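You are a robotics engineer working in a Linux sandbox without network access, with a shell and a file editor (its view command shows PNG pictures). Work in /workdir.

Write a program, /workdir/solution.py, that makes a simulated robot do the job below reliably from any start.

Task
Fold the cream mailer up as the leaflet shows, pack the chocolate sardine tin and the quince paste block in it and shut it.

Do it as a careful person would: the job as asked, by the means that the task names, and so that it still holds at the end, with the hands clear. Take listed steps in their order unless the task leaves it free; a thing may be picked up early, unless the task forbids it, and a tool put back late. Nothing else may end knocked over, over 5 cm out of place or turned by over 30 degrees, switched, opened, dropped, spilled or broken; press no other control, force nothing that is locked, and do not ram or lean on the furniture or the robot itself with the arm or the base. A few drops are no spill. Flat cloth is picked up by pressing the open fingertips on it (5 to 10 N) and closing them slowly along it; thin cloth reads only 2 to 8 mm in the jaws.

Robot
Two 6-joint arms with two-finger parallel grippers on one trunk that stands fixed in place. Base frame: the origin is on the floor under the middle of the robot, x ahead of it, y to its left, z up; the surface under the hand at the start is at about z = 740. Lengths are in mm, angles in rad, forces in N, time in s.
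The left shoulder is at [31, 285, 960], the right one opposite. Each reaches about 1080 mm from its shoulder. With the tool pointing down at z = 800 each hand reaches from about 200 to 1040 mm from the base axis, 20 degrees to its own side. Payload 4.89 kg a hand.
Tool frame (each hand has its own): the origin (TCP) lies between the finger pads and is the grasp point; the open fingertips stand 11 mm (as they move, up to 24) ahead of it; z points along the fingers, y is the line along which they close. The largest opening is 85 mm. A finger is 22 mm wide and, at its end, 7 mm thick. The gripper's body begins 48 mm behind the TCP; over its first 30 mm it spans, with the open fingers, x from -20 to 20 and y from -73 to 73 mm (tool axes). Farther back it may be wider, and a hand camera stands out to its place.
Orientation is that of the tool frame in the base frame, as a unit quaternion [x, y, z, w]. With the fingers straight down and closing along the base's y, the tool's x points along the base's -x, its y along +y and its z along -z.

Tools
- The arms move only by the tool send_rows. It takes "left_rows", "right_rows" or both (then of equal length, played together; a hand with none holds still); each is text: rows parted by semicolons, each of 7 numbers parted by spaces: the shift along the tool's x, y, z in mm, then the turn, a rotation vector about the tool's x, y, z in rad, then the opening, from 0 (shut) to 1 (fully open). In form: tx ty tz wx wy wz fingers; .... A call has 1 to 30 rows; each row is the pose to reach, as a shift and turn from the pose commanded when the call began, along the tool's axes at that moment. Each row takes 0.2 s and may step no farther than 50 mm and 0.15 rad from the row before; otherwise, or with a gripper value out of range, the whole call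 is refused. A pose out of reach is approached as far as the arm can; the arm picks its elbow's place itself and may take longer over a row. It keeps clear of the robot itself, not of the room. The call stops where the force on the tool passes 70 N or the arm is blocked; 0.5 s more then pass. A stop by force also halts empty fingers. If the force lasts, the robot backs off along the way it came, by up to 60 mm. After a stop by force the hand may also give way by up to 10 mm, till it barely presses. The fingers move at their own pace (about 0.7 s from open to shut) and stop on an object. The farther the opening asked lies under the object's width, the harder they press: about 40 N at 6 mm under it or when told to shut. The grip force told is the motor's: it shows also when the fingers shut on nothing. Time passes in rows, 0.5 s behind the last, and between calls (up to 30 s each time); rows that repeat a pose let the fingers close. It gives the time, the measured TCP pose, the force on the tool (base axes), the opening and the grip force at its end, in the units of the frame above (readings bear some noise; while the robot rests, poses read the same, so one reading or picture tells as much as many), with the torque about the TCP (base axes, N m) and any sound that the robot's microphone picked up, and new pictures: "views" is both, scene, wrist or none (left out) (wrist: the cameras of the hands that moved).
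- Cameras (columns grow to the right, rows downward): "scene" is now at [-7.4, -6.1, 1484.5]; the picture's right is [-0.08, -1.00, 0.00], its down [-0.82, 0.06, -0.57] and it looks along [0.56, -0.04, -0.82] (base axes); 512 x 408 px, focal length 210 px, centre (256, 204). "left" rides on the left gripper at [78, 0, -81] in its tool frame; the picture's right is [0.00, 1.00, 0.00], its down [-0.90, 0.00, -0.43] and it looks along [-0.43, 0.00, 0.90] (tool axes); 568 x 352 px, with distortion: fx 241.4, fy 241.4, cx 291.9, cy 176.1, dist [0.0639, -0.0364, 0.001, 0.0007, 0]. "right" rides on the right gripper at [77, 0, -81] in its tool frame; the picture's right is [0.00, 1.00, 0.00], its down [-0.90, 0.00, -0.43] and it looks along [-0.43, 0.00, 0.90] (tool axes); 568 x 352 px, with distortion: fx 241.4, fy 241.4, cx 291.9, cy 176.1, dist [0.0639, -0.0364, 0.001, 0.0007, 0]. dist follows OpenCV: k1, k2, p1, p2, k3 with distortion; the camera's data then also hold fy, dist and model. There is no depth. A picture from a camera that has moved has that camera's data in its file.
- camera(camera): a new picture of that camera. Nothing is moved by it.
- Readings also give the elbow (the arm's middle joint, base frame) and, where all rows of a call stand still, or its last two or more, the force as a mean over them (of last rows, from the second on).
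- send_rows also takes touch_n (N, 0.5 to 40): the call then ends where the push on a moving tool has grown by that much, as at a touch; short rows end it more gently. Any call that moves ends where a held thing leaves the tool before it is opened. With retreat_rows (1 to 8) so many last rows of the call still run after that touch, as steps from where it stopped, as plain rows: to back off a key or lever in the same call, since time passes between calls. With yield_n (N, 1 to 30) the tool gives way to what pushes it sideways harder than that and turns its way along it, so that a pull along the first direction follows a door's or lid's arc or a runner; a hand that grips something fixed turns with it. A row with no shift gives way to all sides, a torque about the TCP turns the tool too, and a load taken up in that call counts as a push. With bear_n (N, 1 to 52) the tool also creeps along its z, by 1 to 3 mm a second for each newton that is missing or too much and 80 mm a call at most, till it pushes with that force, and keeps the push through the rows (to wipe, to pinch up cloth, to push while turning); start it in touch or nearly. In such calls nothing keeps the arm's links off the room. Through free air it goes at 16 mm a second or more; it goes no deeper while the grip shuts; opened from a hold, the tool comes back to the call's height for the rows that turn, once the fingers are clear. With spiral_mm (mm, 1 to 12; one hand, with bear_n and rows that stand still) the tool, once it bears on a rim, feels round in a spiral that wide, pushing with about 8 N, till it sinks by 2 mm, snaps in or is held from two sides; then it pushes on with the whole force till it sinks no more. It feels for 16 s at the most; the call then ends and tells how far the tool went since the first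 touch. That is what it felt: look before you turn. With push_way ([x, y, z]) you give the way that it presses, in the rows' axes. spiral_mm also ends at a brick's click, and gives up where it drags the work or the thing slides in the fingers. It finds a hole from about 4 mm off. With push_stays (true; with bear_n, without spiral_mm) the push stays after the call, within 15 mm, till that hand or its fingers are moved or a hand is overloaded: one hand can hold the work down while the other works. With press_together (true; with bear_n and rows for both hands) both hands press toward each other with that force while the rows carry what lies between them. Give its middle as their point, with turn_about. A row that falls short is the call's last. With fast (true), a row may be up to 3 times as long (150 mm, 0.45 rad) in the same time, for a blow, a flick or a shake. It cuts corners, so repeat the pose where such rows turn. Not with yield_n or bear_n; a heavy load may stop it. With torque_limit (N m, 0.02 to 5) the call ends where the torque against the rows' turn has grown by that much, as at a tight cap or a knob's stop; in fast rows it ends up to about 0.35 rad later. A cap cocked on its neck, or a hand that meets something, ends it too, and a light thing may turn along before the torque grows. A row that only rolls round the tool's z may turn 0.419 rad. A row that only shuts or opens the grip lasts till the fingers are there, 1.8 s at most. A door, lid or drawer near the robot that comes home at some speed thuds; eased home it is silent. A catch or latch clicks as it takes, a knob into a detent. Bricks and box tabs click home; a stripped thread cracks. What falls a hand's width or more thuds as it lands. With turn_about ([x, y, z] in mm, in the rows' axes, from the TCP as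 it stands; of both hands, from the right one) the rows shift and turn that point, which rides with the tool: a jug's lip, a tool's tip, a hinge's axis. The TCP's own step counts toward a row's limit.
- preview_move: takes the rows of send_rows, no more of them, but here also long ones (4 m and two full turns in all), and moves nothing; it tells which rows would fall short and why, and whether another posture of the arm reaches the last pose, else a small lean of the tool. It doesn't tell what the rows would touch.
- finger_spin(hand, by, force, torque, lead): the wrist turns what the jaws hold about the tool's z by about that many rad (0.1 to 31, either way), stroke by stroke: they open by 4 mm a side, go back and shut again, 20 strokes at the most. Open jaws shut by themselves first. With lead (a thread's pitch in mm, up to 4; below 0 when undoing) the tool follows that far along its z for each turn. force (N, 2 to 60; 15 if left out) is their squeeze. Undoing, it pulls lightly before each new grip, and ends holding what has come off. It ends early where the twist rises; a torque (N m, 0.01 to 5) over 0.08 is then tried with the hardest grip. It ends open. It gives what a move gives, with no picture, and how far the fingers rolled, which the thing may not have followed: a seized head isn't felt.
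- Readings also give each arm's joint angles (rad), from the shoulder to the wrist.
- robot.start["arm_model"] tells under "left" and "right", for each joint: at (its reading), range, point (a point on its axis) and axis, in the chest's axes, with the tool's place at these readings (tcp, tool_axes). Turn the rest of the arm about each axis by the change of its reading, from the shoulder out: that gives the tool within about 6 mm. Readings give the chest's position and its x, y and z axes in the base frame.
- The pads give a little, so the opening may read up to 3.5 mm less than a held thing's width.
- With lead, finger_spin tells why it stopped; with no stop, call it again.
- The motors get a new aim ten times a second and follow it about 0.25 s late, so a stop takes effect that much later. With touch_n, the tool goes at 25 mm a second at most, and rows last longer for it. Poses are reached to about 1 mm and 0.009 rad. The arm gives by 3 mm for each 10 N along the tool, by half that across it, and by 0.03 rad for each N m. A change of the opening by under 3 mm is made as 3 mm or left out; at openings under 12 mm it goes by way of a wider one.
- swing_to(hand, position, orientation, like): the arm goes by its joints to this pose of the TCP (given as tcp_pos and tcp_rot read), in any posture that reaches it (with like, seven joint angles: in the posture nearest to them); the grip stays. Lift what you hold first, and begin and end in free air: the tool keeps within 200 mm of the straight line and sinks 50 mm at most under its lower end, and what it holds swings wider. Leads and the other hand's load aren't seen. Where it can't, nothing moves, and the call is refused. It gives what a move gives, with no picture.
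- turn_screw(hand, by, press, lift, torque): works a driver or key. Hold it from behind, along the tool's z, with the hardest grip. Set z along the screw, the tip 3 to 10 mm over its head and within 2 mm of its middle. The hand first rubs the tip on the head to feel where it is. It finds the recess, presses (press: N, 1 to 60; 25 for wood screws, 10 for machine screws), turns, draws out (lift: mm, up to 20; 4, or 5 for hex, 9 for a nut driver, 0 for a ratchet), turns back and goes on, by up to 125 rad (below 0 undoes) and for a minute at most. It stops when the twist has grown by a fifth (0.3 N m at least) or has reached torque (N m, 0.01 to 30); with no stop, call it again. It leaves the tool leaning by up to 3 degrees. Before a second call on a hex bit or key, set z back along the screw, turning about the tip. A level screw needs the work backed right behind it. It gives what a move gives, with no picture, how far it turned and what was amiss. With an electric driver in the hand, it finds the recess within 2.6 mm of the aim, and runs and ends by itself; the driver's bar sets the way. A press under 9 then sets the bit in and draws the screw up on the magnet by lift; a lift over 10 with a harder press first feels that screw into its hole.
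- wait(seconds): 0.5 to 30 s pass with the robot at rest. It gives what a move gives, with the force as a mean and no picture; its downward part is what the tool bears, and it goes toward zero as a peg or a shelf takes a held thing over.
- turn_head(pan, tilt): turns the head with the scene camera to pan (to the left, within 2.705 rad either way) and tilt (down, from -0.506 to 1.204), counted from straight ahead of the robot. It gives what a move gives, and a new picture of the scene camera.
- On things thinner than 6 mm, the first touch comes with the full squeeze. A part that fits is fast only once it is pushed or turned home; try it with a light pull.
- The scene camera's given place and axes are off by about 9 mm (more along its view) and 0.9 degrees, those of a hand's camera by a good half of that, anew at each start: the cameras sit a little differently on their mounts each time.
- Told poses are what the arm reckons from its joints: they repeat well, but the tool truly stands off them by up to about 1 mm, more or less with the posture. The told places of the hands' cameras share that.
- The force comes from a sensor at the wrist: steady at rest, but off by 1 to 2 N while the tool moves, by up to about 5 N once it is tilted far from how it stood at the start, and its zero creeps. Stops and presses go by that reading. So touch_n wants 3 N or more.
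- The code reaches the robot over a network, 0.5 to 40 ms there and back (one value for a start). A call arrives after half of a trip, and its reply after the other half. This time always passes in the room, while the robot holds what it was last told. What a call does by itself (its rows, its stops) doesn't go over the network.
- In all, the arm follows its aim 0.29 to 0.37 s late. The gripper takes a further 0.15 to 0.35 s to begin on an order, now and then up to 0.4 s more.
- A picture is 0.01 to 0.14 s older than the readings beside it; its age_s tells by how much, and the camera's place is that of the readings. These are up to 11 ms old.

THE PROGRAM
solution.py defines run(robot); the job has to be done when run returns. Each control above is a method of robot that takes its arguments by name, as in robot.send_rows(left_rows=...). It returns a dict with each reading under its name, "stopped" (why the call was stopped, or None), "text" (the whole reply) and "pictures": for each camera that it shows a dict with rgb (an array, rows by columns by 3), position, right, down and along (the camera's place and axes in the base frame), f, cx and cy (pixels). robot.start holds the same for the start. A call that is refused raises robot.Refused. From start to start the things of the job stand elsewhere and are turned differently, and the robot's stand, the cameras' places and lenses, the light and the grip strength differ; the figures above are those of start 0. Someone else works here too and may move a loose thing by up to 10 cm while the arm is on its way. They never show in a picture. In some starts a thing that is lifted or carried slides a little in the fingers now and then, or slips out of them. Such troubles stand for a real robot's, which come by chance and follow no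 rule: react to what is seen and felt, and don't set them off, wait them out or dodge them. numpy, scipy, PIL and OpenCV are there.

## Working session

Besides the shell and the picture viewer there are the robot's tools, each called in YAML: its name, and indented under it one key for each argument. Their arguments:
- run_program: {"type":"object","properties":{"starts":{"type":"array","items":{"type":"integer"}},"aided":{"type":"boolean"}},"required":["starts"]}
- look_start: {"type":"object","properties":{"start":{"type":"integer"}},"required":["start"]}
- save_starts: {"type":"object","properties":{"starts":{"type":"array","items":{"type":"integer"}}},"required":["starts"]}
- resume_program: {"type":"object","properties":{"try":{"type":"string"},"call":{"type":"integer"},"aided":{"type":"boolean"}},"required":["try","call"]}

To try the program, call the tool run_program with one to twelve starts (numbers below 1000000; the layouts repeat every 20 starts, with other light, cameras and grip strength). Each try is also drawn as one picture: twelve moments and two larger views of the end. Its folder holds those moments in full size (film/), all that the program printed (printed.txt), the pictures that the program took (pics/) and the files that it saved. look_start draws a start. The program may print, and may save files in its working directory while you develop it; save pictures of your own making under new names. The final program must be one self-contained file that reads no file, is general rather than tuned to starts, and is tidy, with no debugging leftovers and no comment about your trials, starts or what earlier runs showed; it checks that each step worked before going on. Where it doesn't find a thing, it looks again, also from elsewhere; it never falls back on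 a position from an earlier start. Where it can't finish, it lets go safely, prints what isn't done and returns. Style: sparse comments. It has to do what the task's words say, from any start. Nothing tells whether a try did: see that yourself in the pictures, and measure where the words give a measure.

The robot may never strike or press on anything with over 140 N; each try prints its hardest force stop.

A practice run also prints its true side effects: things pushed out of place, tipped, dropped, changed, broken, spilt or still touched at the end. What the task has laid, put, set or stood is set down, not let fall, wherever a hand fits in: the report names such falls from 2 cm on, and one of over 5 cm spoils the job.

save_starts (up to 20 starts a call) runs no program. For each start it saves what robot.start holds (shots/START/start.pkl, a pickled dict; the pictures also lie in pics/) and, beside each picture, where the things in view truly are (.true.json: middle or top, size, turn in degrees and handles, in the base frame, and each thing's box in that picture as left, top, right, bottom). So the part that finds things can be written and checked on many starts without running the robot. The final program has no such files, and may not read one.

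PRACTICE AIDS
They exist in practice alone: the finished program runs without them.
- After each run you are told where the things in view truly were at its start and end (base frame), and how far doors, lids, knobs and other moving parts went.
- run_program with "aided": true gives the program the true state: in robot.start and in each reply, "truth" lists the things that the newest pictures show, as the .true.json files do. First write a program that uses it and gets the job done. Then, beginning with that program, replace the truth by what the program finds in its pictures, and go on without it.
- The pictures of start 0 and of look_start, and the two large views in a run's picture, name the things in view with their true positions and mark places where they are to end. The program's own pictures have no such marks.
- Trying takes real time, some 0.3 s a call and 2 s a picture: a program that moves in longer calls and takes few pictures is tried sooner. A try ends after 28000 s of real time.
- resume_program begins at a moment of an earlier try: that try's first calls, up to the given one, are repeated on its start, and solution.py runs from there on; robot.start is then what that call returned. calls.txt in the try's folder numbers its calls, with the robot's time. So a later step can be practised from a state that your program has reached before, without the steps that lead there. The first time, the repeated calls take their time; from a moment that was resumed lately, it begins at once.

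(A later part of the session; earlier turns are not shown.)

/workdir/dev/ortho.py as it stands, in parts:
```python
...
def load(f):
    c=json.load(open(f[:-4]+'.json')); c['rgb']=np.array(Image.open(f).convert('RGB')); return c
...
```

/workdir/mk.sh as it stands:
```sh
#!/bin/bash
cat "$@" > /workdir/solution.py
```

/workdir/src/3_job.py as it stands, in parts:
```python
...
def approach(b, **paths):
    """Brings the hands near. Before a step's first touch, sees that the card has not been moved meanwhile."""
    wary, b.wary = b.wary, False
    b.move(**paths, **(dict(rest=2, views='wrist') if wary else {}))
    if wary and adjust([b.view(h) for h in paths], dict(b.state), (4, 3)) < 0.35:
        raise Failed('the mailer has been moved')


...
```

```bash
cd /workdir && sed -n 391,760p src/3_job.py; cat dev/hook.py dev/guard.py
```

```text
        R = hand(42 - 20 * k, 55 - 8 * k, 165)
        return b.at(Crease([61, 125, 70], X, Z).behind(a, 66, R) + shift, R)

    break_sides(b, 91)
    b.move(left=[aside(b, 'left'), pose(12, [20, 90, 45]), pose(12, [10, 30, 0]), pose(12)])
    b.move(left=[pose(a) for a in np.linspace(25, 105, 8)], rest=3)
    b.wait(3)
    b.move(left=[pose(a) for a in np.linspace(105, 30, 5)])
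    b.move(left=[pose(35, [0, 90, 45]), aside(b, 'left')])
    leave_front(b)


def standing(b, h):
    return b.state[h + ' outer'] > 80 and b.state[h + ' top'] + b.state[h + ' inner'] > 160


def roll_over(b, h):
    """Raises the side flap, rolls it over the ears with one finger and squeezes its tabs into their slots."""
    s = SIDE[h]

    def go(*poses, **options):
        b.move(**{h: list(poses)}, **options)

    def pose(y, z, lean, w=0, finger=1):
        R = hand(0, lean * s)
        return b.at([0, y * s, z] + finger * s * w / 2 * R[:, 1], R, w / 85)

    def arc(z, r, a, behind):
        return [93, z] + turn(Z, a)[:2, :2] @ [r, -behind]

    def astride(gap, z, lean, play=-1.7):
        w = (gap + 44 * np.sin(rad(lean))) / np.cos(rad(lean))
        return gripping(pose(94.5 - gap, z, -lean, w), max(w + play, 0) / 85)

    if b.state[h + ' top'] + b.state[h + ' inner'] < 45:
        go(pose(255, 100, 30), pose(250, 14, 34), pose(235, 13, 36), pose(222, 13, 40))
        lift = [pose(*arc(1.5, 124, a, 7), 40) for a in (11, 16, 24, 33, 42, 51, 60)]
        go(*lift, *(pose(*arc(1.5, 122 - 27 * k, 60 + 32 * k, 8), 40 - 6 * k, 62 * k) for k in np.linspace(0, 1, 7)[1:]), rest=2)
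        # Pushed slowly and from close by, the first of the two creases takes all of the bend.
        go(*(pose(*arc(70.5, 25 + 30 * ramp(k, 0.4, 1), 90 + 90 * k, 8 - 6.5 * ramp(k, 0.2, 0.8)), 34 - 19 * k, 62) for k in np.linspace(0.15, 1, 16)))
    else:
        path = [pose(*arc(1.5, 54, a, 1.5), 45, 62, -1) for a in np.linspace(np.clip(b.state[h + ' outer'] - 12, 25, 78), 90, 8)]
        go(drawn_back(path[0], 90), *path)
        go(pose(94.5, 68, 55, 35, -1), pose(87.5, 80, 55, 12), rest=2)
        go(pose(87.5, 74, 55, 12), pose(86.5, 58.5, 55, 12), step=3, rest=20)
        go(pose(87, 80, 55, 12), pose(94.5, 65, 45, 62, -1), pose(94.5, 55, 15, 62, -1), step=12)
    go(pose(38, 62, 13, 59), pose(40, 52, 10, 56), pose(42, 42, 6, 53), pose(46, 33, 2, 49), step=6)
    go(astride(44, 26, 5), astride(39, 20, 12))
    for gap, z in ((34, 17.5), (30, 17), (26, 17), (22, 17), (18.5, 16.5), (15, 15.5), (12, 14.5)):
        go(astride(gap, z, 12))
    for lean, z, rest in ((12, 14, 3), (15, 12.5, 1), (18, 10.5, 1), (21, 8.5, 1)):
        go(gripping(astride(9.5, z, lean), 0), rest=rest)
        if b.clicked:
            break
    go(astride(9.5, z + 3, lean, 14), rest=2)
    go(astride(9.5, 95, lean, 14))


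def press_home(b, h):
    y, R = 86 * SIDE[h], hand(0, 0)
    b.move(**{h: b.at([0, y, 105], R)}, rest=2)
    press(b, h, (0, y, 72), R, 25, 20 * Z)
    b.move(**{h: b.at([0, y, 115], R)})


def side_wall(b, h):
    # The front wall is held a little short of upright, so that the rolled top passes inside it.
    if h == 'right':
        b.move(right=aside(b, h))
        press_left_wall(b)
    elif b.attempt and b.state['left outer'] < 30:
        break_sides(b, 87.5)
    else:
        take_front(b, 87.5, left=aside(b, h))
    if standing(b, h):
        press_home(b, h)
    if not b.clicked:
        roll_over(b, h)
    if b.clicked or standing(b, h):
        press_home(b, h)
        b.latched.add(h)
        b.state.update(dict.fromkeys(locked(h), 90))
        b.clicked = False
    if h == 'left':
        leave_front(b)
    else:
        release(b, 'left')


# ---------------------------------------------------------------- packing

# Where an item goes: x and the height of its foot, the camera's bearing, and the least x that leaves the tuck room.
LAYER = {QUINCE: (4, 3, 180, -52), TIN: (-5, 24, 270, -48)}


def in_box(b, place):
    return (abs(b.on_card(place[:3])[:2]) < [60, 90]).all()


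def seek(b, item):
    """The item's place: in the box if the last look showed it there, else where the right hand's camera finds it."""
    z = TABLE + LAYER[item][1]
    for view in b.views:
        place, eye = item.find(view, z), view.pose()[0]
        if place is not None and in_box(b, place):
            return np.r_[eye + (place[:3] - eye) * (z - eye[2]) / (place[2] - eye[2]), place[3]]
    for x, y in ((0, -340), (0, -60), (50, -560), (220, -340)):
        with contextlib.suppress(Failed):
            b.move(right=b.at([x, y, 290], hand(0, 0), 1), rest=2, views='wrist')
            place = item.find(b.view('right'), TABLE + 6)
            if place is not None:
                return place
    raise Failed('the %s is not to be seen' % item.name)


def packed(b, item):
    b.found = seek(b, item)
    body = b.on_card(item.body(b.found))
    return in_box(b, b.found) and body[:, 0].min() > LAYER[item][3] and abs(body[:, 1].mean()) < 16


def grasp(b, item, place):
    def pose(height, g=(item.width + 20) / 85):
        R = hand(0, 0, (place[3] - 100) % 180 + 100)
        return np.r_[place[:2], TABLE + height] - tip_ahead(item.width / 85) * R[:, 2], R, g

    for height in (170, 58, 58, 58, 58):
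        b.move(right=pose(height), rest=2, views='wrist')
        before, place = place, item.find(b.view('right'), place[2])
        if place is None:
            raise Failed('the %s is no longer there' % item.name)
        if height < 170 and np.linalg.norm(place[:2] - before[:2]) < 6:
            break
    height = 11 + 0.55 * np.clip(place[2] - TABLE, 0, 8)
    if b.move(right=pose(height), step=5, touch=10):
        raise Failed('something is in the way of the fingers')
    b.carried = item
    carry(b, pose(height, (item.width - 6) / 85), rest=2)


def carry(b, poses, **options):
    b.move(right=poses, **options)
    if abs(b.r['right_opening'] - b.carried.width) > 3.5:
        raise Failed('the %s is not in the fingers' % b.carried.name)


def set_down(b, most):
    p, R, g = b.aim['right']
    b.move(right=(p - most * Z, R, g), step=3, touch=4)
    b.move(right=gripping(b.aim['right'], (b.carried.width + 8) / 85))
    b.carried = None


def put_in(b, item):
    x, foot, camera, _ = LAYER[item]
    spot, R = x * X, hand(0, 0, camera)
    p, held, g = b.aim['right']

    def over(point):
        return gripping(b.at(point, R, item.width / 85), g)

    carry(b, [(p + 32 * Z, held, g), over([-15, -185, 48]), over([-15, -175, 95])], step=30)
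    carry(b, over(spot + 95 * Z), step=30, rest=2, views='wrist')
    place = item.find(b.view('right'), TABLE + 87)
    if place is not None:
        slid = (b.on_card(place[:3]) - spot) @ R[:, 0]
        spot = spot - np.clip(slid, -30, 30) * R[:, 0]
    carry(b, [over(spot + 95 * Z), over(spot + (foot + 22) * Z)])
    set_down(b, 22)
    b.move(right=drawn_back(b.aim['right'], 130))


def drag(b, item, middle):
    """Slides an item that lies amiss in the box to its place, with the fingertips on its top."""
    x, y = np.clip(middle[:2], [-30, -40], [10, 15])
    R = hand(0, -12)
    b.move(right=[b.at([x, y, z], R) for z in (200, 95)])
    if not b.move(right=b.at([x, y, 18], R), step=5, touch=4):
        raise Failed('the %s is no longer there' % item.name)
    top = b.tip('right')
    press_left_wall(b)
    press(b, 'right', top - Z, R, 14, 15 * Z)
    p, R, g = b.aim['right']
    b.move(right=(p + b.frame()[1] @ [LAYER[item][0] - middle[0], -middle[1], 0], R, g), step=3, rest=1)
    release(b, 'right')
    release(b, 'left')


def pack(b, item):
    if in_box(b, b.found):
        drag(b, item, b.on_card(b.found[:3]))
    else:
        grasp(b, item, b.found)
        put_in(b, item)


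# ---------------------------------------------------------------- the lid

LID, LID_LENGTH = Crease([59, 0, 70.5], -X, Z), 114.5
WING = [(-14, 28, 45, 10), (25, 15, 45, 20), (90, 2, 38, 20), (160, -12, 34, 5)]


def lid_open(b):
    return 180 - b.state['back'] - b.state['lid']


def on_tuck(h, lid, tuck, down=0):
    s = SIDE[h]
    tip = LID.point + 30 * s * Y + (LID_LENGTH - down) * LID.along(lid) + 29 * LID.along(lid - tuck)
    return tip, turn(Y, lid - tuck - 90) @ hand(0, 25 * s, 180 - 90 * s)


def take_tuck(b, h, **other):
    pinch(b, h, *on_tuck(h, lid_open(b), b.state['tuck']), 0.6, **other)
    b.move(**{h: b.at(*on_tuck(h, lid_open(b), b.state['tuck'], 4))}, step=3)


def wing(b, h):
    s, lid, holder = SIDE[h], lid_open(b), HANDS[h == 'left']
    crease = Crease(LID.point + 82.5 * s * Y + 62 * LID.along(lid), s * Y, LID.along(lid - 90))

    def pose(a, shift=0):
        lean_x, lean_y, camera = keyed(WING, a)
        R = turn(Y, lid - 102) @ hand(lean_x, lean_y * s, 180 - camera * s)
        return b.at(crease.behind(a, 42, R) + shift, R)

    take_tuck(b, holder, **{h: aside(b, h)})
    b.move(**{h: [pose(-14, [15, 70 * s, 45]), pose(-14, [12, 25 * s, 5]), pose(-14)]})
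    b.move(**{h: [pose(-6), pose(3), pose(12)]})
    overfold(b, h, pose)
    unpinch(b, holder, *on_tuck(holder, lid, 0), 0.55)


def tuck(b):
    take_tuck(b, 'right')
    press_left_wall(b)
    keys = [(lid_open(b), b.state['tuck']), (120, 25), (140, 50), (145, 80), (145, 115)]
    b.move(right=[b.at(*on_tuck('right', *k)) for pair in zip(keys, keys[1:]) for k in np.linspace(*pair, 5)[1:]], rest=2)
    b.wait(3)
    b.move(right=[b.at(*on_tuck('right', *k)) for k in np.linspace(keys[-1], (95, 62), 8)[1:]])
    unpinch(b, 'right', *on_tuck('right', 100, 60), 0.55)
    release(b, 'left')


def lower_lid(b):
    def pose(a, r=90):
        R = hand(12 - 12 * ramp(a, 90, 40), -22, 200)
        return b.at(Crease(LID.point - 20 * Y, X, Z).behind(180 - a, r, R), R)

    b.move(right=[b.at([40, -90, 270], hand(0, -22, 220)), pose(122, 160), pose(128)])
    b.move(right=[pose(a) for a in np.linspace(120, 26, 14)], rest=2)
    b.wait(3)
    b.move(right=[pose(a) for a in np.linspace(36, 80, 5)] + [pose(80, 170)])


def lift_lid(b):
    """Takes a lid that hangs too low for its tuck to go in up again."""
    def pose(a, shift=0):
        crease = Crease(LID.point - 62 * Y + LID_LENGTH * LID.along(a), LID.along(a), LID.along(a - 90))
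        under = crease.along(b.state['tuck'] + 90)
        return b.at(crease.point + 38 * crease.along(b.state['tuck']) + abs(under) @ [13, 0, 29] * under + shift, hand(0, -45, 270))

    low = lid_open(b) - 5
    b.move(right=[pose(low, [0, -70, 60]), pose(low, -45 * Y), pose(low)])
    b.move(right=[pose(a) for a in np.linspace(low, 115, 14)], rest=10)
    b.move(right=[pose(a) for a in np.linspace(115, 55, 8)] + [pose(55, [0, -70, 20])])


def cupping(b, lid, lean, w):
    """The rear fingertip on the lid at this angle, the other w ahead of it."""
    R = turn(Y, lean) @ hand(0, -14, 270)
    rear = LID.point - 15 * Y + 82 * LID.along(lid) + 1.5 * LID.along(lid + 90) + 2.7 * LID.along(90 + lean)
    return b.at(rear - R[:, 1] * np.sign(R[0, 1]) * w / 2, R, w / 85)


def tuck_in(b):
    """One finger lowers the lid while the other bends the tuck in behind the front wall."""
    pose = partial(cupping, b)
    b.move(right=[drawn_back(pose(85, 38, 60), 30), pose(85, 38, 60)])
    b.move(right=[pose(a, min(38, a - 31), 60) for a in np.linspace(75, 50, 5)])
    b.move(right=[pose(50 - 5 * k, 19 - 31 * k, 60 - 21 * k) for k in np.linspace(0.15, 1, 6)])
    for w in (32, 28, 24):
        b.move(right=pose(45, -12, w), rest=3)
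        if not b.move(right=[pose(a, a - 57, w) for a in (41, 37, 34, 31, 28, 25, 22)], touch=12):
            b.move(right=[pose(22 - 8 * k, -35 + 47 * k, w + (40 - w) * ramp(k, 0, 0.4)) for k in np.linspace(0.1, 1, 7)], rest=1)
            return
    raise Failed('the tuck does not go in')


def shut(b):
    press_left_wall(b)
    if 30 < lid_open(b) < 48:
        lift_lid(b)
    else:
        if lid_open(b) > 72:
            lower_lid(b)
        if lid_open(b) > 30:
            tuck_in(b)
        else:
            b.move(right=[drawn_back(cupping(b, 30, 12, 40), 50), cupping(b, 30, 12, 40)])
        b.move(right=[cupping(b, a, 12, 40) for a in (10, 6, 3, 1, 0, -1, -2, -3, -4)], rest=2)
        b.wait(5)
        b.move(right=[cupping(b, a, 12, 40) for a in (0, 5, 10, 15)] + [aside(b, 'right')])
    release(b, 'left')


# ---------------------------------------------------------------- the job

def steps(b):
    """What is to be done, how, how to tell that it is done, and the crease angles that a go at it may leave."""
    def at_least(least, *names):
        return lambda: all(b.state[name] >= least for name in names)

    yield 'lay the card at the edge of the table', lambda: square_up(b), lambda: squared(b), []
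    yield 'fold the front wall', lambda: front_wall(b), at_least(66, 'front'), [{'front': 81}]
    yield 'fold the back wall', lambda: back_wall(b), at_least(70, 'back'), [
        {'back': 86, 'lid': -38, 'left back ear': -40, 'right back ear': -40}, {'back': 25, 'lid': 15}]
    for h in HANDS[::-1]:
        pair = h + ' back ear', h + ' front ear'
        yield 'fold the %s ears in' % h, partial(ears, b, h), at_least(75, *pair), [dict.fromkeys(pair, 90), {pair[0]: 90}, {pair[1]: 90}]
    yield 'set the walls upright', lambda: raise_lid(b), lambda: b.state['back'] >= 83 and b.state['lid'] > -28, [
        {'front': 90, 'back': 90, 'lid': -14, 'left outer': 11, 'right outer': 11}]
    for h in HANDS:
        flap = h + ' outer', h + ' top', h + ' inner'
        yield 'roll the %s wall over' % h, partial(side_wall, b, h), lambda h=h: h in b.latched, [
            dict(zip(flap, angles)) for angles in ((90, 90, 90), (48, 48, 65), (45, 3, 3))]
    for item in (QUINCE, TIN):
        yield 'pack the ' + item.name, partial(pack, b, item), partial(packed, b, item), []
    for h in HANDS[::-1]:
        yield 'fold the %s wing' % h, partial(wing, b, h), at_least(80, h + ' wing'), [{h + ' wing': 93}]
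    yield 'fold the tuck', lambda: tuck(b), at_least(48, 'tuck'), [{'tuck': 60}]
    yield 'shut the lid', lambda: shut(b), at_least(88, 'lid'), [{'lid': 90, 'tuck': 88}, {'lid': 45, 'tuck': 56}, {'lid': 10, 'tuck': 56}]


def carry_out(b, act, done, outcomes):
    for b.attempt in range(5):
        if done():
            return
        b.wary = b.attempt < 2
        try:
            act()
        except Failed:
            let_go(b)
        look(b, outcomes)
    if not done():
        raise Failed('it did not work in five goes')


def run(robot):
    b = Rig(robot)
    left = list(steps(b))
    try:
        survey(b)
        while left:
            carry_out(b, *left[0][1:])
            left.pop(0)
    except Failed as failure:
        let_go(b)
        print('Not done: %s. (%s)' % ('; '.join(step[0] for step in left), failure))


# ---- development only
import pickle, time, sys
RESUME = globals().get('RESUME')
NAMES = {'front': 'front wall', 'back': 'back wall', 'lid': 'lid', 'tuck': 'tuck flap'}
for _h in HANDS:
    NAMES.update({_h + ' front ear': _h + ' front ear', _h + ' back ear': _h + ' back ear', _h + ' wing': _h + ' lid wing', _h + ' outer': _h + ' outer wall', _h + ' top': _h + ' wall top', _h + ' inner': _h + ' inner wall'})
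PIVOT = {'front wall': (-59, 0), 'back wall': (59, 0), 'left outer wall': (0, 93), 'right outer wall': (0, -93)}
DEV = dict(n=0, T={}, fresh=set(), k=0, t0=time.time(), notes=open('notes.txt', 'w'), matches=[])


def fmt(v, k=1):
    return '[' + ' '.join('%.*f' % (k, x) for x in v) + ']'


def short(k):
    return ''.join(w[0] for w in k.split()) if ' ' in k and 'wing' not in k else k.replace('left ', 'l').replace('right ', 'r')


def truth():
    T = DEV['T']
    if 'cream mailer' not in T:
        return None
    m = T['cream mailer']
    a, p = [(0, 0)], [m['centre'][:2]]
    for n, q in PIVOT.items():
        if 'cream mailer ' + n in DEV['fresh']:
            a.append(q); p.append(T['cream mailer ' + n]['pivot'][:2])
    a, p = np.array(a, float) @ [1, 1j], np.array(p) @ [1, 1j]
    w = ((p - p.mean()) * np.conj(a - a.mean())).sum() + 8000 * np.exp(1j * rad(m['yaw'] + 90))
    o = p.mean() - w / abs(w) * a.mean()
    return {**{k: T.get('cream mailer ' + v, {}).get('now', 0) for k, v in NAMES.items()}, 'x': o.real, 'y': o.imag, 'yaw': np.degrees(np.angle(w))}


def note(r):
    DEV['fresh'] = {t['name'] for t in r.get('truth') or []}
    DEV['T'].update({t['name']: t for t in r.get('truth') or []})


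_call, _look, _locate, _survey, _let_go, _calibrate, _run, _steps, _find = Rig.call, look, locate, survey, let_go, calibrate, run, steps, Item.find


def call(b, control, **k):
    _call(b, control, **k)
    DEV['n'] += 1
    note(b.r)
    f, T = sys._getframe(1), truth()
    while f.f_code.co_name in ('move', 'wait', 'go'):
        f = f.f_back
    line = '#%d %.0fs %s:%d ' % (DEV['n'], b.r['time'], f.f_code.co_name, f.f_lineno)
    line += ' '.join('%s%s w%.0f F%s' % (h[0].upper(), fmt(b.tip(h) + (tip_ahead(float(k[h + '_rows'].split()[-1])) - tip_ahead(b.aim[h][2])) * (b.measured(h, 0)[1][:, 2] @ b.frame()[1])), b.r[h + '_opening'], fmt(b.force(h), 0)) for h in HANDS if h + '_rows' in k)
    if T:
        line += ' M%s t%.0f ' % (fmt([T[q] - b.state[q] for q in PLACE]), DEV['T']['cream mailer']['tilt']) + ' '.join('%s=%.0f' % (short(q), T[q]) for q in HINGES if abs(T[q] - b.state[q]) > 4)
        line += ' f%.1f b%.1f' % (T['front'], T['back']) * (f.f_code.co_name == 'roll_over')
    line += ''.join(' | ' + l[:90] for l in b.r['text'].split('\n') if 'heard' in l or 'stopped' in l or 'reach' in l)
    print(line, file=DEV['notes'], flush=True)


def report(b, tag):
    DEV['k'] += 1
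    T = truth()
    pickle.dump(dict(tag=tag, n=DEV['n'], r=dict(b.r), T=dict(DEV['T']), truth=T, rig={k: v for k, v in vars(b).items() if k not in ('robot', 'r', 'views', 'carried')},
                     mounts={h: (c.mount, c.cream) for h, c in b.cameras.items()}, outcomes=DEV.get('outcomes'), before=DEV.get('before')) | {'rig': {k: v for k, v in vars(b).items() if k not in ('robot', 'r', 'views', 'carried', 'cameras')}}, open('look_%02d.pkl' % DEV['k'], 'wb'))
    keys = [k for k in HINGES if abs(b.state[k] - (DEV.get('before') or b.state)[k]) > 4]
    line = 'L%d #%d %.0fs %s m%s ' % (DEV['k'], DEV['n'], b.r['time'], tag, fmt(DEV['matches'][-4:], 2)) + ' '.join('%s=%.0f' % (short(k), b.state[k]) for k in keys)
    if T:
        line += ' err' + fmt([b.state[k] - T[k] for k in PLACE]) + ' '.join('%s%+.0f' % (short(k), b.state[k] - T[k]) for k in HINGES if abs(b.state[k] - T[k]) > 5)
    print(line, file=DEV['notes'], flush=True)
    if len(DEV['matches']) != 1 or DEV['matches'][0] < 0.6 or tag == DEV.get('tag') or DEV['k'] == 1 or T and max(abs(b.state[k] - T[k]) / (2.5 if k in PLACE else 8) for k in b.state) > 1:
        print(line)
    DEV['tag'] = tag
    DEV['matches'] = []


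def look(b, outcomes):
    DEV['outcomes'], DEV['before'] = outcomes, dict(b.state)
    try:
        _look(b, outcomes)
    finally:
        report(b, DEV.get('step', ''))


def locate(views, guess, loose, reach):
    r = _locate(views, guess, loose, reach)
    if DEV.get('views') is not views:
        DEV['views'], DEV['best'] = views, -1e9
        DEV['matches'].append(0)
    if r[0] * r[1] > DEV['best']:
        DEV['best'], DEV['matches'][-1] = r[0] * r[1], r[1]
    return r


def calibrate(*a):
    DEV['matches'].append(_calibrate(*a))
    return DEV['matches'][-1]


def let_go(b):
    print('#%d failed: %s' % (DEV['n'], str(sys.exc_info()[1])[:110]))
    _let_go(b)


def survey(b):
    note(b.r)
    if RESUME:
        d = pickle.load(open(RESUME[0], 'rb'))
        vars(b).update(d['rig'])
        for h, (mount, cream) in d['mounts'].items():
            b.cameras[h].mount, b.cameras[h].cream = mount, cream
        b.views, DEV['n'] = hand_views([d['r']], b.cameras), d['n']
        return
    _survey(b)
    report(b, 'survey %s edge %.0f/%.1f' % (fmt([b.state[k] for k in PLACE], 0), b.edge[0][0], b.edge[1]))


def steps(b):
    def named(what, act):
        DEV['step'] = '-'.join(w for w in what.split()[:4] if w != 'the')
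        act()
    all_steps = [(what, partial(named, what, act), done, outcomes) for what, act, done, outcomes in _steps(b)]
    return all_steps[RESUME[1]:RESUME[2]] if RESUME else all_steps[:globals().get('UNTIL')]


def find(item, view, z):
    p = _find(item, view, z)
    t = DEV['T'].get(item.name)
    print('  find', item.name[:6], None if p is None else fmt(p), fmt(t['centre']) + ' %.0f' % t['yaw'] if t else '', file=DEV['notes'], flush=True)
    return p


def run(robot):
    _run(robot)
    print('real %.0f' % (time.time() - DEV['t0']))


Rig.call, Item.find = call, find

_adjust = adjust


def adjust(views, state, reaches, loose=()):
    if sys._getframe(1).f_code.co_name == 'approach':
        m = [_adjust(views, {**state, 'x': state['x'] + dx, 'y': state['y'] + dy}, reaches) for dx, dy in ((0, 0), (8, 8), (20, 0), (0, 20), (-30, 40), (0, -70), (69, 0))]
        print('G', DEV.get('step'), len(views), fmt(m, 2))
    return _adjust(views, state, reaches, loose)
```

```bash
cd /workdir && sed -i 's/dict(b.state), (4, 3)) < 0.35:/dict(b.state), (4, 3)) < 0.42:/' src/3_job.py && grep -n "0.42" src/3_job.py && ls runs | tail -8 && ls runs/*070*1010* && sed -n '/^#140 /,/^#156 /p' runs/*070*1010*/notes.txt
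```

```text
64:    if match < 0.42:
95:    if wary and adjust([b.view(h) for h in paths], dict(b.state), (4, 3)) < 0.42:
065_start46
066_start46
067_start46
068_start46
069_start229
069_start232
070_start1002
070_start1010
calls.txt
film.png
look_01.pkl
look_02.pkl
look_03.pkl
look_04.pkl
look_05.pkl
look_06.pkl
look_07.pkl
look_08.pkl
look_09.pkl
look_10.pkl
look_11.pkl
look_12.pkl
look_13.pkl
look_14.pkl
look_15.pkl
look_16.pkl
notes.txt
printed.txt
solution.py
#140 344s unpinch:670 R[-58.3 -54.9 110.3] w34 F[1 0 -1]
#141 347s look:583 L[-10.7 139.8 299.9] w85 F[-0 -1 -0] R[-9.3 -140.1 299.9] w85 F[1 -0 -1]
L8 #141 347s roll-left-wall m[0.72] 
#142 354s side_wall:991 R[30.2 -219.8 189.2] w0 F[1 1 -1]
#143 356s approach:626 L[-5.3 157.5 140.5] w0 F[1 -0 -1]
#144 358s press:635 L[-5.6 97.2 82.7] w0 F[1 -0 -0]
#145 359s press:638 L[-5.1 97.8 69.3] w0 F[-2 -1 14]
#146 360s press:642 L[-4.6 98.3 68.7] w0 F[-6 -0 29]
#147 365s roll_over:958 R[1.5 -230.5 14.0] w0 F[1 -0 -2] | stopped in row 16 (left hand): the force on the tool passed its limit at 70 N (the reading
#148 365s let_go:703 L[-3.4 102.2 70.0] w0 F[0 0 5]
#149 367s let_go:703 L[-4.1 124.9 146.0] w0 F[1 -1 -1]
#150 368s let_go:703 L[-3.7 124.6 207.1] w0 F[1 -1 -1]
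#151 369s let_go:703 R[1.4 -230.6 14.1] w0 F[1 0 -2]
#152 370s let_go:703 R[0.3 -265.2 86.0] w0 F[2 -0 -2]
#153 372s let_go:703 R[1.1 -265.5 211.8] w0 F[2 -0 -2]
#154 376s look:583 L[-10.4 139.6 299.2] w85 F[0 -1 0] R[-10.1 -138.3 299.7] w85 F[1 -0 -0]
L9 #154 376s roll-right-wall m[0.70] 
#155 383s side_wall:991 R[30.0 -219.4 189.6] w0 F[1 1 -0]
#156 385s approach:626 L[-5.3 156.8 139.8] w0 F[1 -0 -1]
```

```bash
cd /workdir && ./mk.sh src/*.py && python3 - <<'E'
import ast,re,collections
s=open('solution.py').read()
t=ast.parse(s)
names=collections.Counter(re.findall(r'[A-Za-z_]\w*',s))
for n in ast.walk(t):
    if isinstance(n,(ast.FunctionDef,ast.ClassDef)) and names[n.name]<2: print('unused',n.name)
    if isinstance(n,ast.FunctionDef):
        loads={x.id for x in ast.walk(n) if isinstance(x,ast.Name) and isinstance(x.ctx,ast.Load)}
        stores={x.id for x in ast.walk(n) if isinstance(x,ast.Name) and isinstance(x.ctx,ast.Store)}|{a.arg for a in n.args.args}
        u=stores-loads-{'_','self'}
        if u: print(n.name,u)
print(len(s.split('\n')), sorted([len(l) for l in s.split('\n')])[-25:])
E
python3 -m pyflakes solution.py 2>&1 | head
```

```text
unused run
1282 [121, 122, 123, 124, 124, 125, 125, 125, 128, 128, 129, 129, 130, 132, 132, 134, 134, 138, 138, 139, 139, 144, 151, 152, 153]
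python3.13: No module named pyflakes
```

```bash
cd /workdir && cat runs/070_start1010/printed.txt | tail -30; sed -n '145,149p' runs/070_start1010/calls.txt | cut -c1-400; grep -h "press:" runs/06[14]_start*/notes.txt runs/070*/notes.txt | grep -E " 9[6-9]\.[0-9] 6[0-9]" | awk '{print $4,$5,$6,$8,$9,$10}' | awk 'NR%2==0' | head -70 | column -c 200
```

```text
L1 #3 11s survey [426 219 20] edge 285/0.0 m[0.73] 
G lay-card-at 2 [0.58 0.17 0.11 0.17 0.12 0.08 0.08]
G fold-front-wall 2 [0.69 0.28 0.19 0.33 0.12 0.22 0.18]
G fold-back-wall 2 [0.63 0.16 0.19 0.26 0.09 0.14 0.08]
G fold-right-ears 2 [0.68 0.23 0.17 0.38 0.12 0.21 0.12]
G fold-left-ears 2 [0.68 0.32 0.19 0.32 0.16 0.32 0.10]
G set-walls-upright 2 [0.68 0.45 0.21 0.29 0.17 0.22 0.16]
G roll-left-wall 2 [0.68 0.26 0.23 0.37 0.18 0.16 0.20]
G roll-right-wall 1 [0.58 0.29 0.29 0.29 0.20 0.20 0.13]
#147 failed: stopped in row 16 (left hand): the force on the tool passed its limit at 70 N (the readings are from after the
G roll-right-wall 1 [0.60 0.30 0.28 0.26 0.19 0.21 0.13]
L10 #184 433s roll-right-wall m[0.67] 
G fold-right-wing 2 [0.57 0.26 0.28 0.48 0.22 0.26 0.23]
G fold-left-wing 2 [0.60 0.26 0.27 0.37 0.24 0.30 0.23]
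G fold-tuck 1 [0.59 0.23 0.25 0.35 0.23 0.31 0.20]
G shut-lid 1 [0.61 0.43 0.32 0.27 0.19 0.28 0.19]
real 1278
145 359.3 s send_rows
146 360.5 s send_rows
147 364.6 s send_rows
148 365.4 s send_rows
149 366.8 s send_rowsbash: column: command not found
```

```bash
cd /workdir && for d in runs/06[14]_start* runs/070*; do echo -n "$(basename $d): "; grep -h "press:" $d/notes.txt | grep -E " (9[5-9]|10[0-9])\.[0-9] 6[0-9]" | awk '{print $4,$5,$6,$8,$9,$10}' | awk 'NR%2==0' | tr '\n' ';'; echo; done; for d in runs/061_start*; do grep -A4 -m1 -E "press:.* (9[5-9]|10[0-9])\.[0-9] 6[0-9]" $d/notes.txt | cut -c1-120 | sed -n '2,3p'; done
```

```text
061_start208: L[-4.8 97.7 68.9] F[-5 -0 32];L[-4.8 97.0 69.3] F[-5 -2 33];L[-4.8 97.2 69.2] F[-5 -1 33];
061_start217: L[-5.1 97.7 68.6] F[-7 0 29];L[-4.8 98.0 68.4] F[-9 0 33];L[-4.6 98.2 68.2] F[-8 -0 29];
061_start218: 
061_start219: L[-4.4 98.0 68.6] F[-7 0 32];L[-4.9 98.0 68.4] F[-5 -1 31];L[-5.1 97.9 68.3] F[-7 -0 32];
061_start221: L[-4.5 98.2 68.4] F[-7 1 35];L[-4.5 97.8 68.3] F[-7 -1 35];L[-4.3 97.4 68.9] F[-6 -0 31];
061_start223: L[-6.2 97.6 69.1] F[-10 1 32];L[-5.6 97.3 69.3] F[-9 1 32];L[-5.2 97.1 68.5] F[-9 0 32];
061_start224: L[-5.2 97.2 69.5] F[-8 -0 32];L[-4.5 97.7 69.1] F[-7 0 34];L[-4.9 97.3 68.8] F[-10 1 36];
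061_start227: L[-4.7 98.0 69.1] F[-8 2 30];L[-4.8 97.5 69.2] F[-6 -0 32];L[-4.6 97.1 69.4] F[-6 0 32];
064_start1018: L[-4.8 96.8 68.8] F[-8 2 35];L[-5.3 97.1 68.7] F[-8 1 34];L[-5.6 97.2 68.3] F[-9 1 35];
064_start123405: L[-4.6 97.1 68.6] F[-10 1 35];L[-5.2 97.5 68.3] F[-10 2 35];L[-4.9 96.8 68.8] F[-10 1 34];
064_start46: L[-4.1 99.1 68.3] F[-6 1 28];L[-4.3 98.9 68.4] F[-6 0 31];L[-4.5 98.4 68.4] F[-7 1 32];
064_start50312: L[-4.4 98.6 68.7] F[-6 -1 34];L[-4.4 97.2 68.9] F[-6 -2 34];L[-5.1 97.0 68.9] F[-6 -2 34];
064_start77713: L[-3.9 96.9 68.7] F[-5 0 32];L[-5.3 97.3 68.5] F[-5 -0 30];L[-4.4 97.3 68.5] F[-4 -1 33];
064_start900015: L[-4.8 98.0 69.0] F[-6 1 32];L[-5.7 97.9 68.5] F[-6 -1 34];L[-5.4 97.5 68.8] F[-6 -1 32];
070_start1002: L[-5.1 97.1 68.4] F[-7 0 30];L[-5.5 96.8 68.3] F[-7 1 31];L[-4.8 96.9 68.1] F[-7 1 31];
070_start1010: L[-4.6 98.3 68.7] F[-6 -0 29];L[-3.7 98.1 68.5] F[-5 -0 32];L[-5.2 97.7 68.7] F[-6 1 34];L[-5.3 97.7 68.7] F[-6 0 31];
#128 346s press:633 L[-4.8 97.7 68.9] w0 F[-5 -0 32] M[0.6 -0.0 -0.4] t0 li=86
#129 350s roll_over:944 R[0.0 -222.1 13.7] w0 F[-0 2 -1] M[1.0 -0.1 -0.5] t0 li=86 f89.0 b90.5
#141 372s press:633 L[-5.1 97.7 68.6] w0 F[-7 0 29] M[1.9 0.4 -0.1] t0 li=86
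#142 376s roll_over:944 R[-0.1 -221.6 13.9] w0 F[1 -1 2] M[1.8 0.2 -0.1] t0 li=86 f88.9 b89.9
#134 346s press:633 L[-4.4 98.0 68.6] w0 F[-7 0 32] M[1.4 0.6 -0.5] t0 li=86
#135 350s roll_over:944 R[0.1 -222.1 13.0] w0 F[0 -1 -2] M[1.5 0.6 -0.4] t0 li=86 f89.1 b90.1
#128 338s press:633 L[-4.5 98.2 68.4] w0 F[-7 1 35] M[1.9 0.3 -0.0] t0 li=86
#129 342s roll_over:944 R[0.5 -221.9 13.8] w0 F[-1 0 -0] M[1.8 0.3 -0.1] t1 li=86 f89.6 b90.2
#144 362s press:633 L[-6.2 97.6 69.1] w0 F[-10 1 32] M[0.4 -0.4 0.2] t0 li=85
#145 365s roll_over:944 R[-0.3 -221.9 13.4] w0 F[-0 1 2] M[1.3 -0.4 0.1] t0 li=85 f89.2 b90.5
#126 343s press:633 L[-5.2 97.2 69.5] w0 F[-8 -0 32] M[1.1 1.4 -0.4] t0 li=86
#127 347s roll_over:944 R[0.3 -222.7 14.0] w0 F[-0 -0 -0] M[1.9 1.4 -0.2] t0 li=86 f89.1 b90.2
#130 339s press:633 L[-4.7 98.0 69.1] w0 F[-8 2 30] M[0.4 1.6 0.0] t0 lt=95 li=86
#131 343s roll_over:944 R[0.0 -221.9 13.4] w0 F[-2 -1 -1] M[0.4 1.5 -0.0] t0 lt=95 li=86 f88.9 b88.4
```

```bash
cd /workdir && python3 - <<'E'
import pickle
for k in range(6,12):
    d=pickle.load(open('runs/070_start1010/look_%02d.pkl'%k,'rb'))
    s=d['rig']['state']; print(k,d['tag'],[round(float(s[q]),1) for q in ('x','y','yaw','right outer','lid')])
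E
```

```text
6 fold-left-ears [383.9, 232.7, 4.9, 0.0, -37.9]
7 set-walls-upright [383.3, 234.4, 5.5, 11.7, -15.7]
8 roll-left-wall [382.6, 234.0, 5.8, 11.7, -15.8]
9 roll-right-wall [383.4, 240.6, 5.9, 10.9, -16.0]
10 roll-right-wall [383.8, 240.9, 5.8, 90.0, -15.9]
11 pack-quince-paste [383.9, 240.6, 5.8, 90.0, -16.0]
```

```bash
cd /workdir && python3 - <<'E'
import pickle,glob,numpy as np
for f in sorted(glob.glob('runs/0[567]*/look_*.pkl')):
    try: d=pickle.load(open(f,'rb'))
    except Exception as e: continue
    if d['tag'].startswith('roll-left') and int(f[5:8])>=58:
        s=d['rig']['state']; T=d['truth']
        line='%s est %.1f '%(f[5:],s['right outer'])
        if T:
            line+='true %.1f %.1f %.1f'%(T['right outer'],T['right top'],T['right inner'])
            a=np.radians(np.cumsum([T['right outer'],T['right top'],T['right inner']]))
            line+=' end z %.1f'%(1.5+np.sin(a)@[69,7,67])
            c,sn=np.cos(np.radians(T['yaw'])),np.sin(np.radians(T['yaw']))
            for n,t in d['T'].items():
                if 'mailer' not in n and 'centre' in t:
                    p=np.array(t['centre'][:2])-[T['x'],T['y']]
                    q=[c*p[0]+sn*p[1],-sn*p[0]+c*p[1]]
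                    if -480<q[1]<-150: line+=' | %s (%.0f,%.0f)'%(n[-9:],*q)
        print(line)
E
```

```text
058_start200/look_08.pkl est 13.7 true 12.4 1.1 1.2 end z 35.0 | rdine tin (192,-317) | ste block (117,-372) | der board (154,-344)
058_start201/look_08.pkl est 12.8 true 11.2 1.1 1.1 end z 31.9 | rdine tin (198,-343) | ste block (186,-436) | der board (192,-390)
058_start202/look_08.pkl est 13.6 true 12.2 1.2 1.2 end z 34.6 | rdine tin (143,-441) | ste block (49,-441) | der board (96,-441)
058_start203/look_09.pkl est 14.7 true 12.5 1.1 1.1 end z 35.1 | rdine tin (99,-452) | ste block (143,-369) | der board (121,-411)
058_start203/look_10.pkl est 14.7 true 12.4 1.0 1.1 end z 34.7 | rdine tin (96,-453) | ste block (141,-370) | der board (119,-411)
058_start204/look_08.pkl est 13.6 true 11.1 1.1 1.1 end z 31.7 | rdine tin (58,-424) | ste block (-19,-371) | der board (20,-397)
058_start205/look_08.pkl est 14.1 true 11.7 1.1 1.1 end z 33.1 | rdine tin (117,-442) | ste block (147,-354) | der board (133,-398)
060_start209/look_09.pkl est 13.8 true 12.1 1.1 1.2 end z 34.2 | rdine tin (61,-443) | ste block (92,-355) | der board (77,-400)
060_start210/look_08.pkl est 13.2 true 11.0 1.1 1.1 end z 31.4 | rdine tin (167,-310) | ste block (222,-386) | der board (195,-348)
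060_start211/look_08.pkl est 14.3 true 12.6 1.2 1.2 end z 35.6 | rdine tin (216,-449) | ste block (141,-392) | der board (178,-421)
060_start214/look_08.pkl est 13.4 true 12.0 1.1 1.2 end z 34.0 | rdine tin (208,-414) | ste block (121,-376) | der board (164,-395)
060_start216/look_08.pkl est 13.8 true 12.0 1.1 1.2 end z 34.0 | rdine tin (173,-363) | ste block (80,-367) | der board (126,-366)
061_start208/look_08.pkl est 13.3 true 11.7 1.1 1.2 end z 33.3 | rdine tin (41,-409) | ste block (122,-361) | der board (81,-385)
061_start217/look_09.pkl est 13.5 true 12.4 1.1 1.2 end z 35.0 | rdine tin (89,-365) | ste block (29,-437) | der board (59,-402)
061_start219/look_08.pkl est 13.9 true 12.3 1.2 1.2 end z 34.8 | rdine tin (101,-450) | ste block (188,-417) | der board (144,-434)
061_start221/look_08.pkl est 13.7 true 11.8 1.1 1.1 end z 33.4 | rdine tin (201,-343) | ste block (191,-436) | der board (196,-390)
061_start223/look_09.pkl est 13.6 true 12.0 1.1 1.2 end z 34.0 | rdine tin (93,-451) | ste block (137,-368) | der board (116,-410)
061_start224/look_08.pkl est 13.6 true 11.6 1.2 1.2 end z 33.1 | rdine tin (49,-427) | ste block (-27,-372) | der board (11,-400)
061_start227/look_08.pkl est 13.5 true 10.9 1.2 1.1 end z 31.3 | rdine tin (212,-414) | ste block (189,-323) | der board (200,-368)
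064_start1018/look_08.pkl est 13.6 
064_start123405/look_08.pkl est 14.1 
064_start46/look_08.pkl est 13.9 
064_start50312/look_08.pkl est 13.4 
064_start77713/look_08.pkl est 14.4 
064_start900015/look_08.pkl est 12.8 
070_start1002/look_08.pkl est 13.3 
070_start1010/look_08.pkl est 11.7 
```

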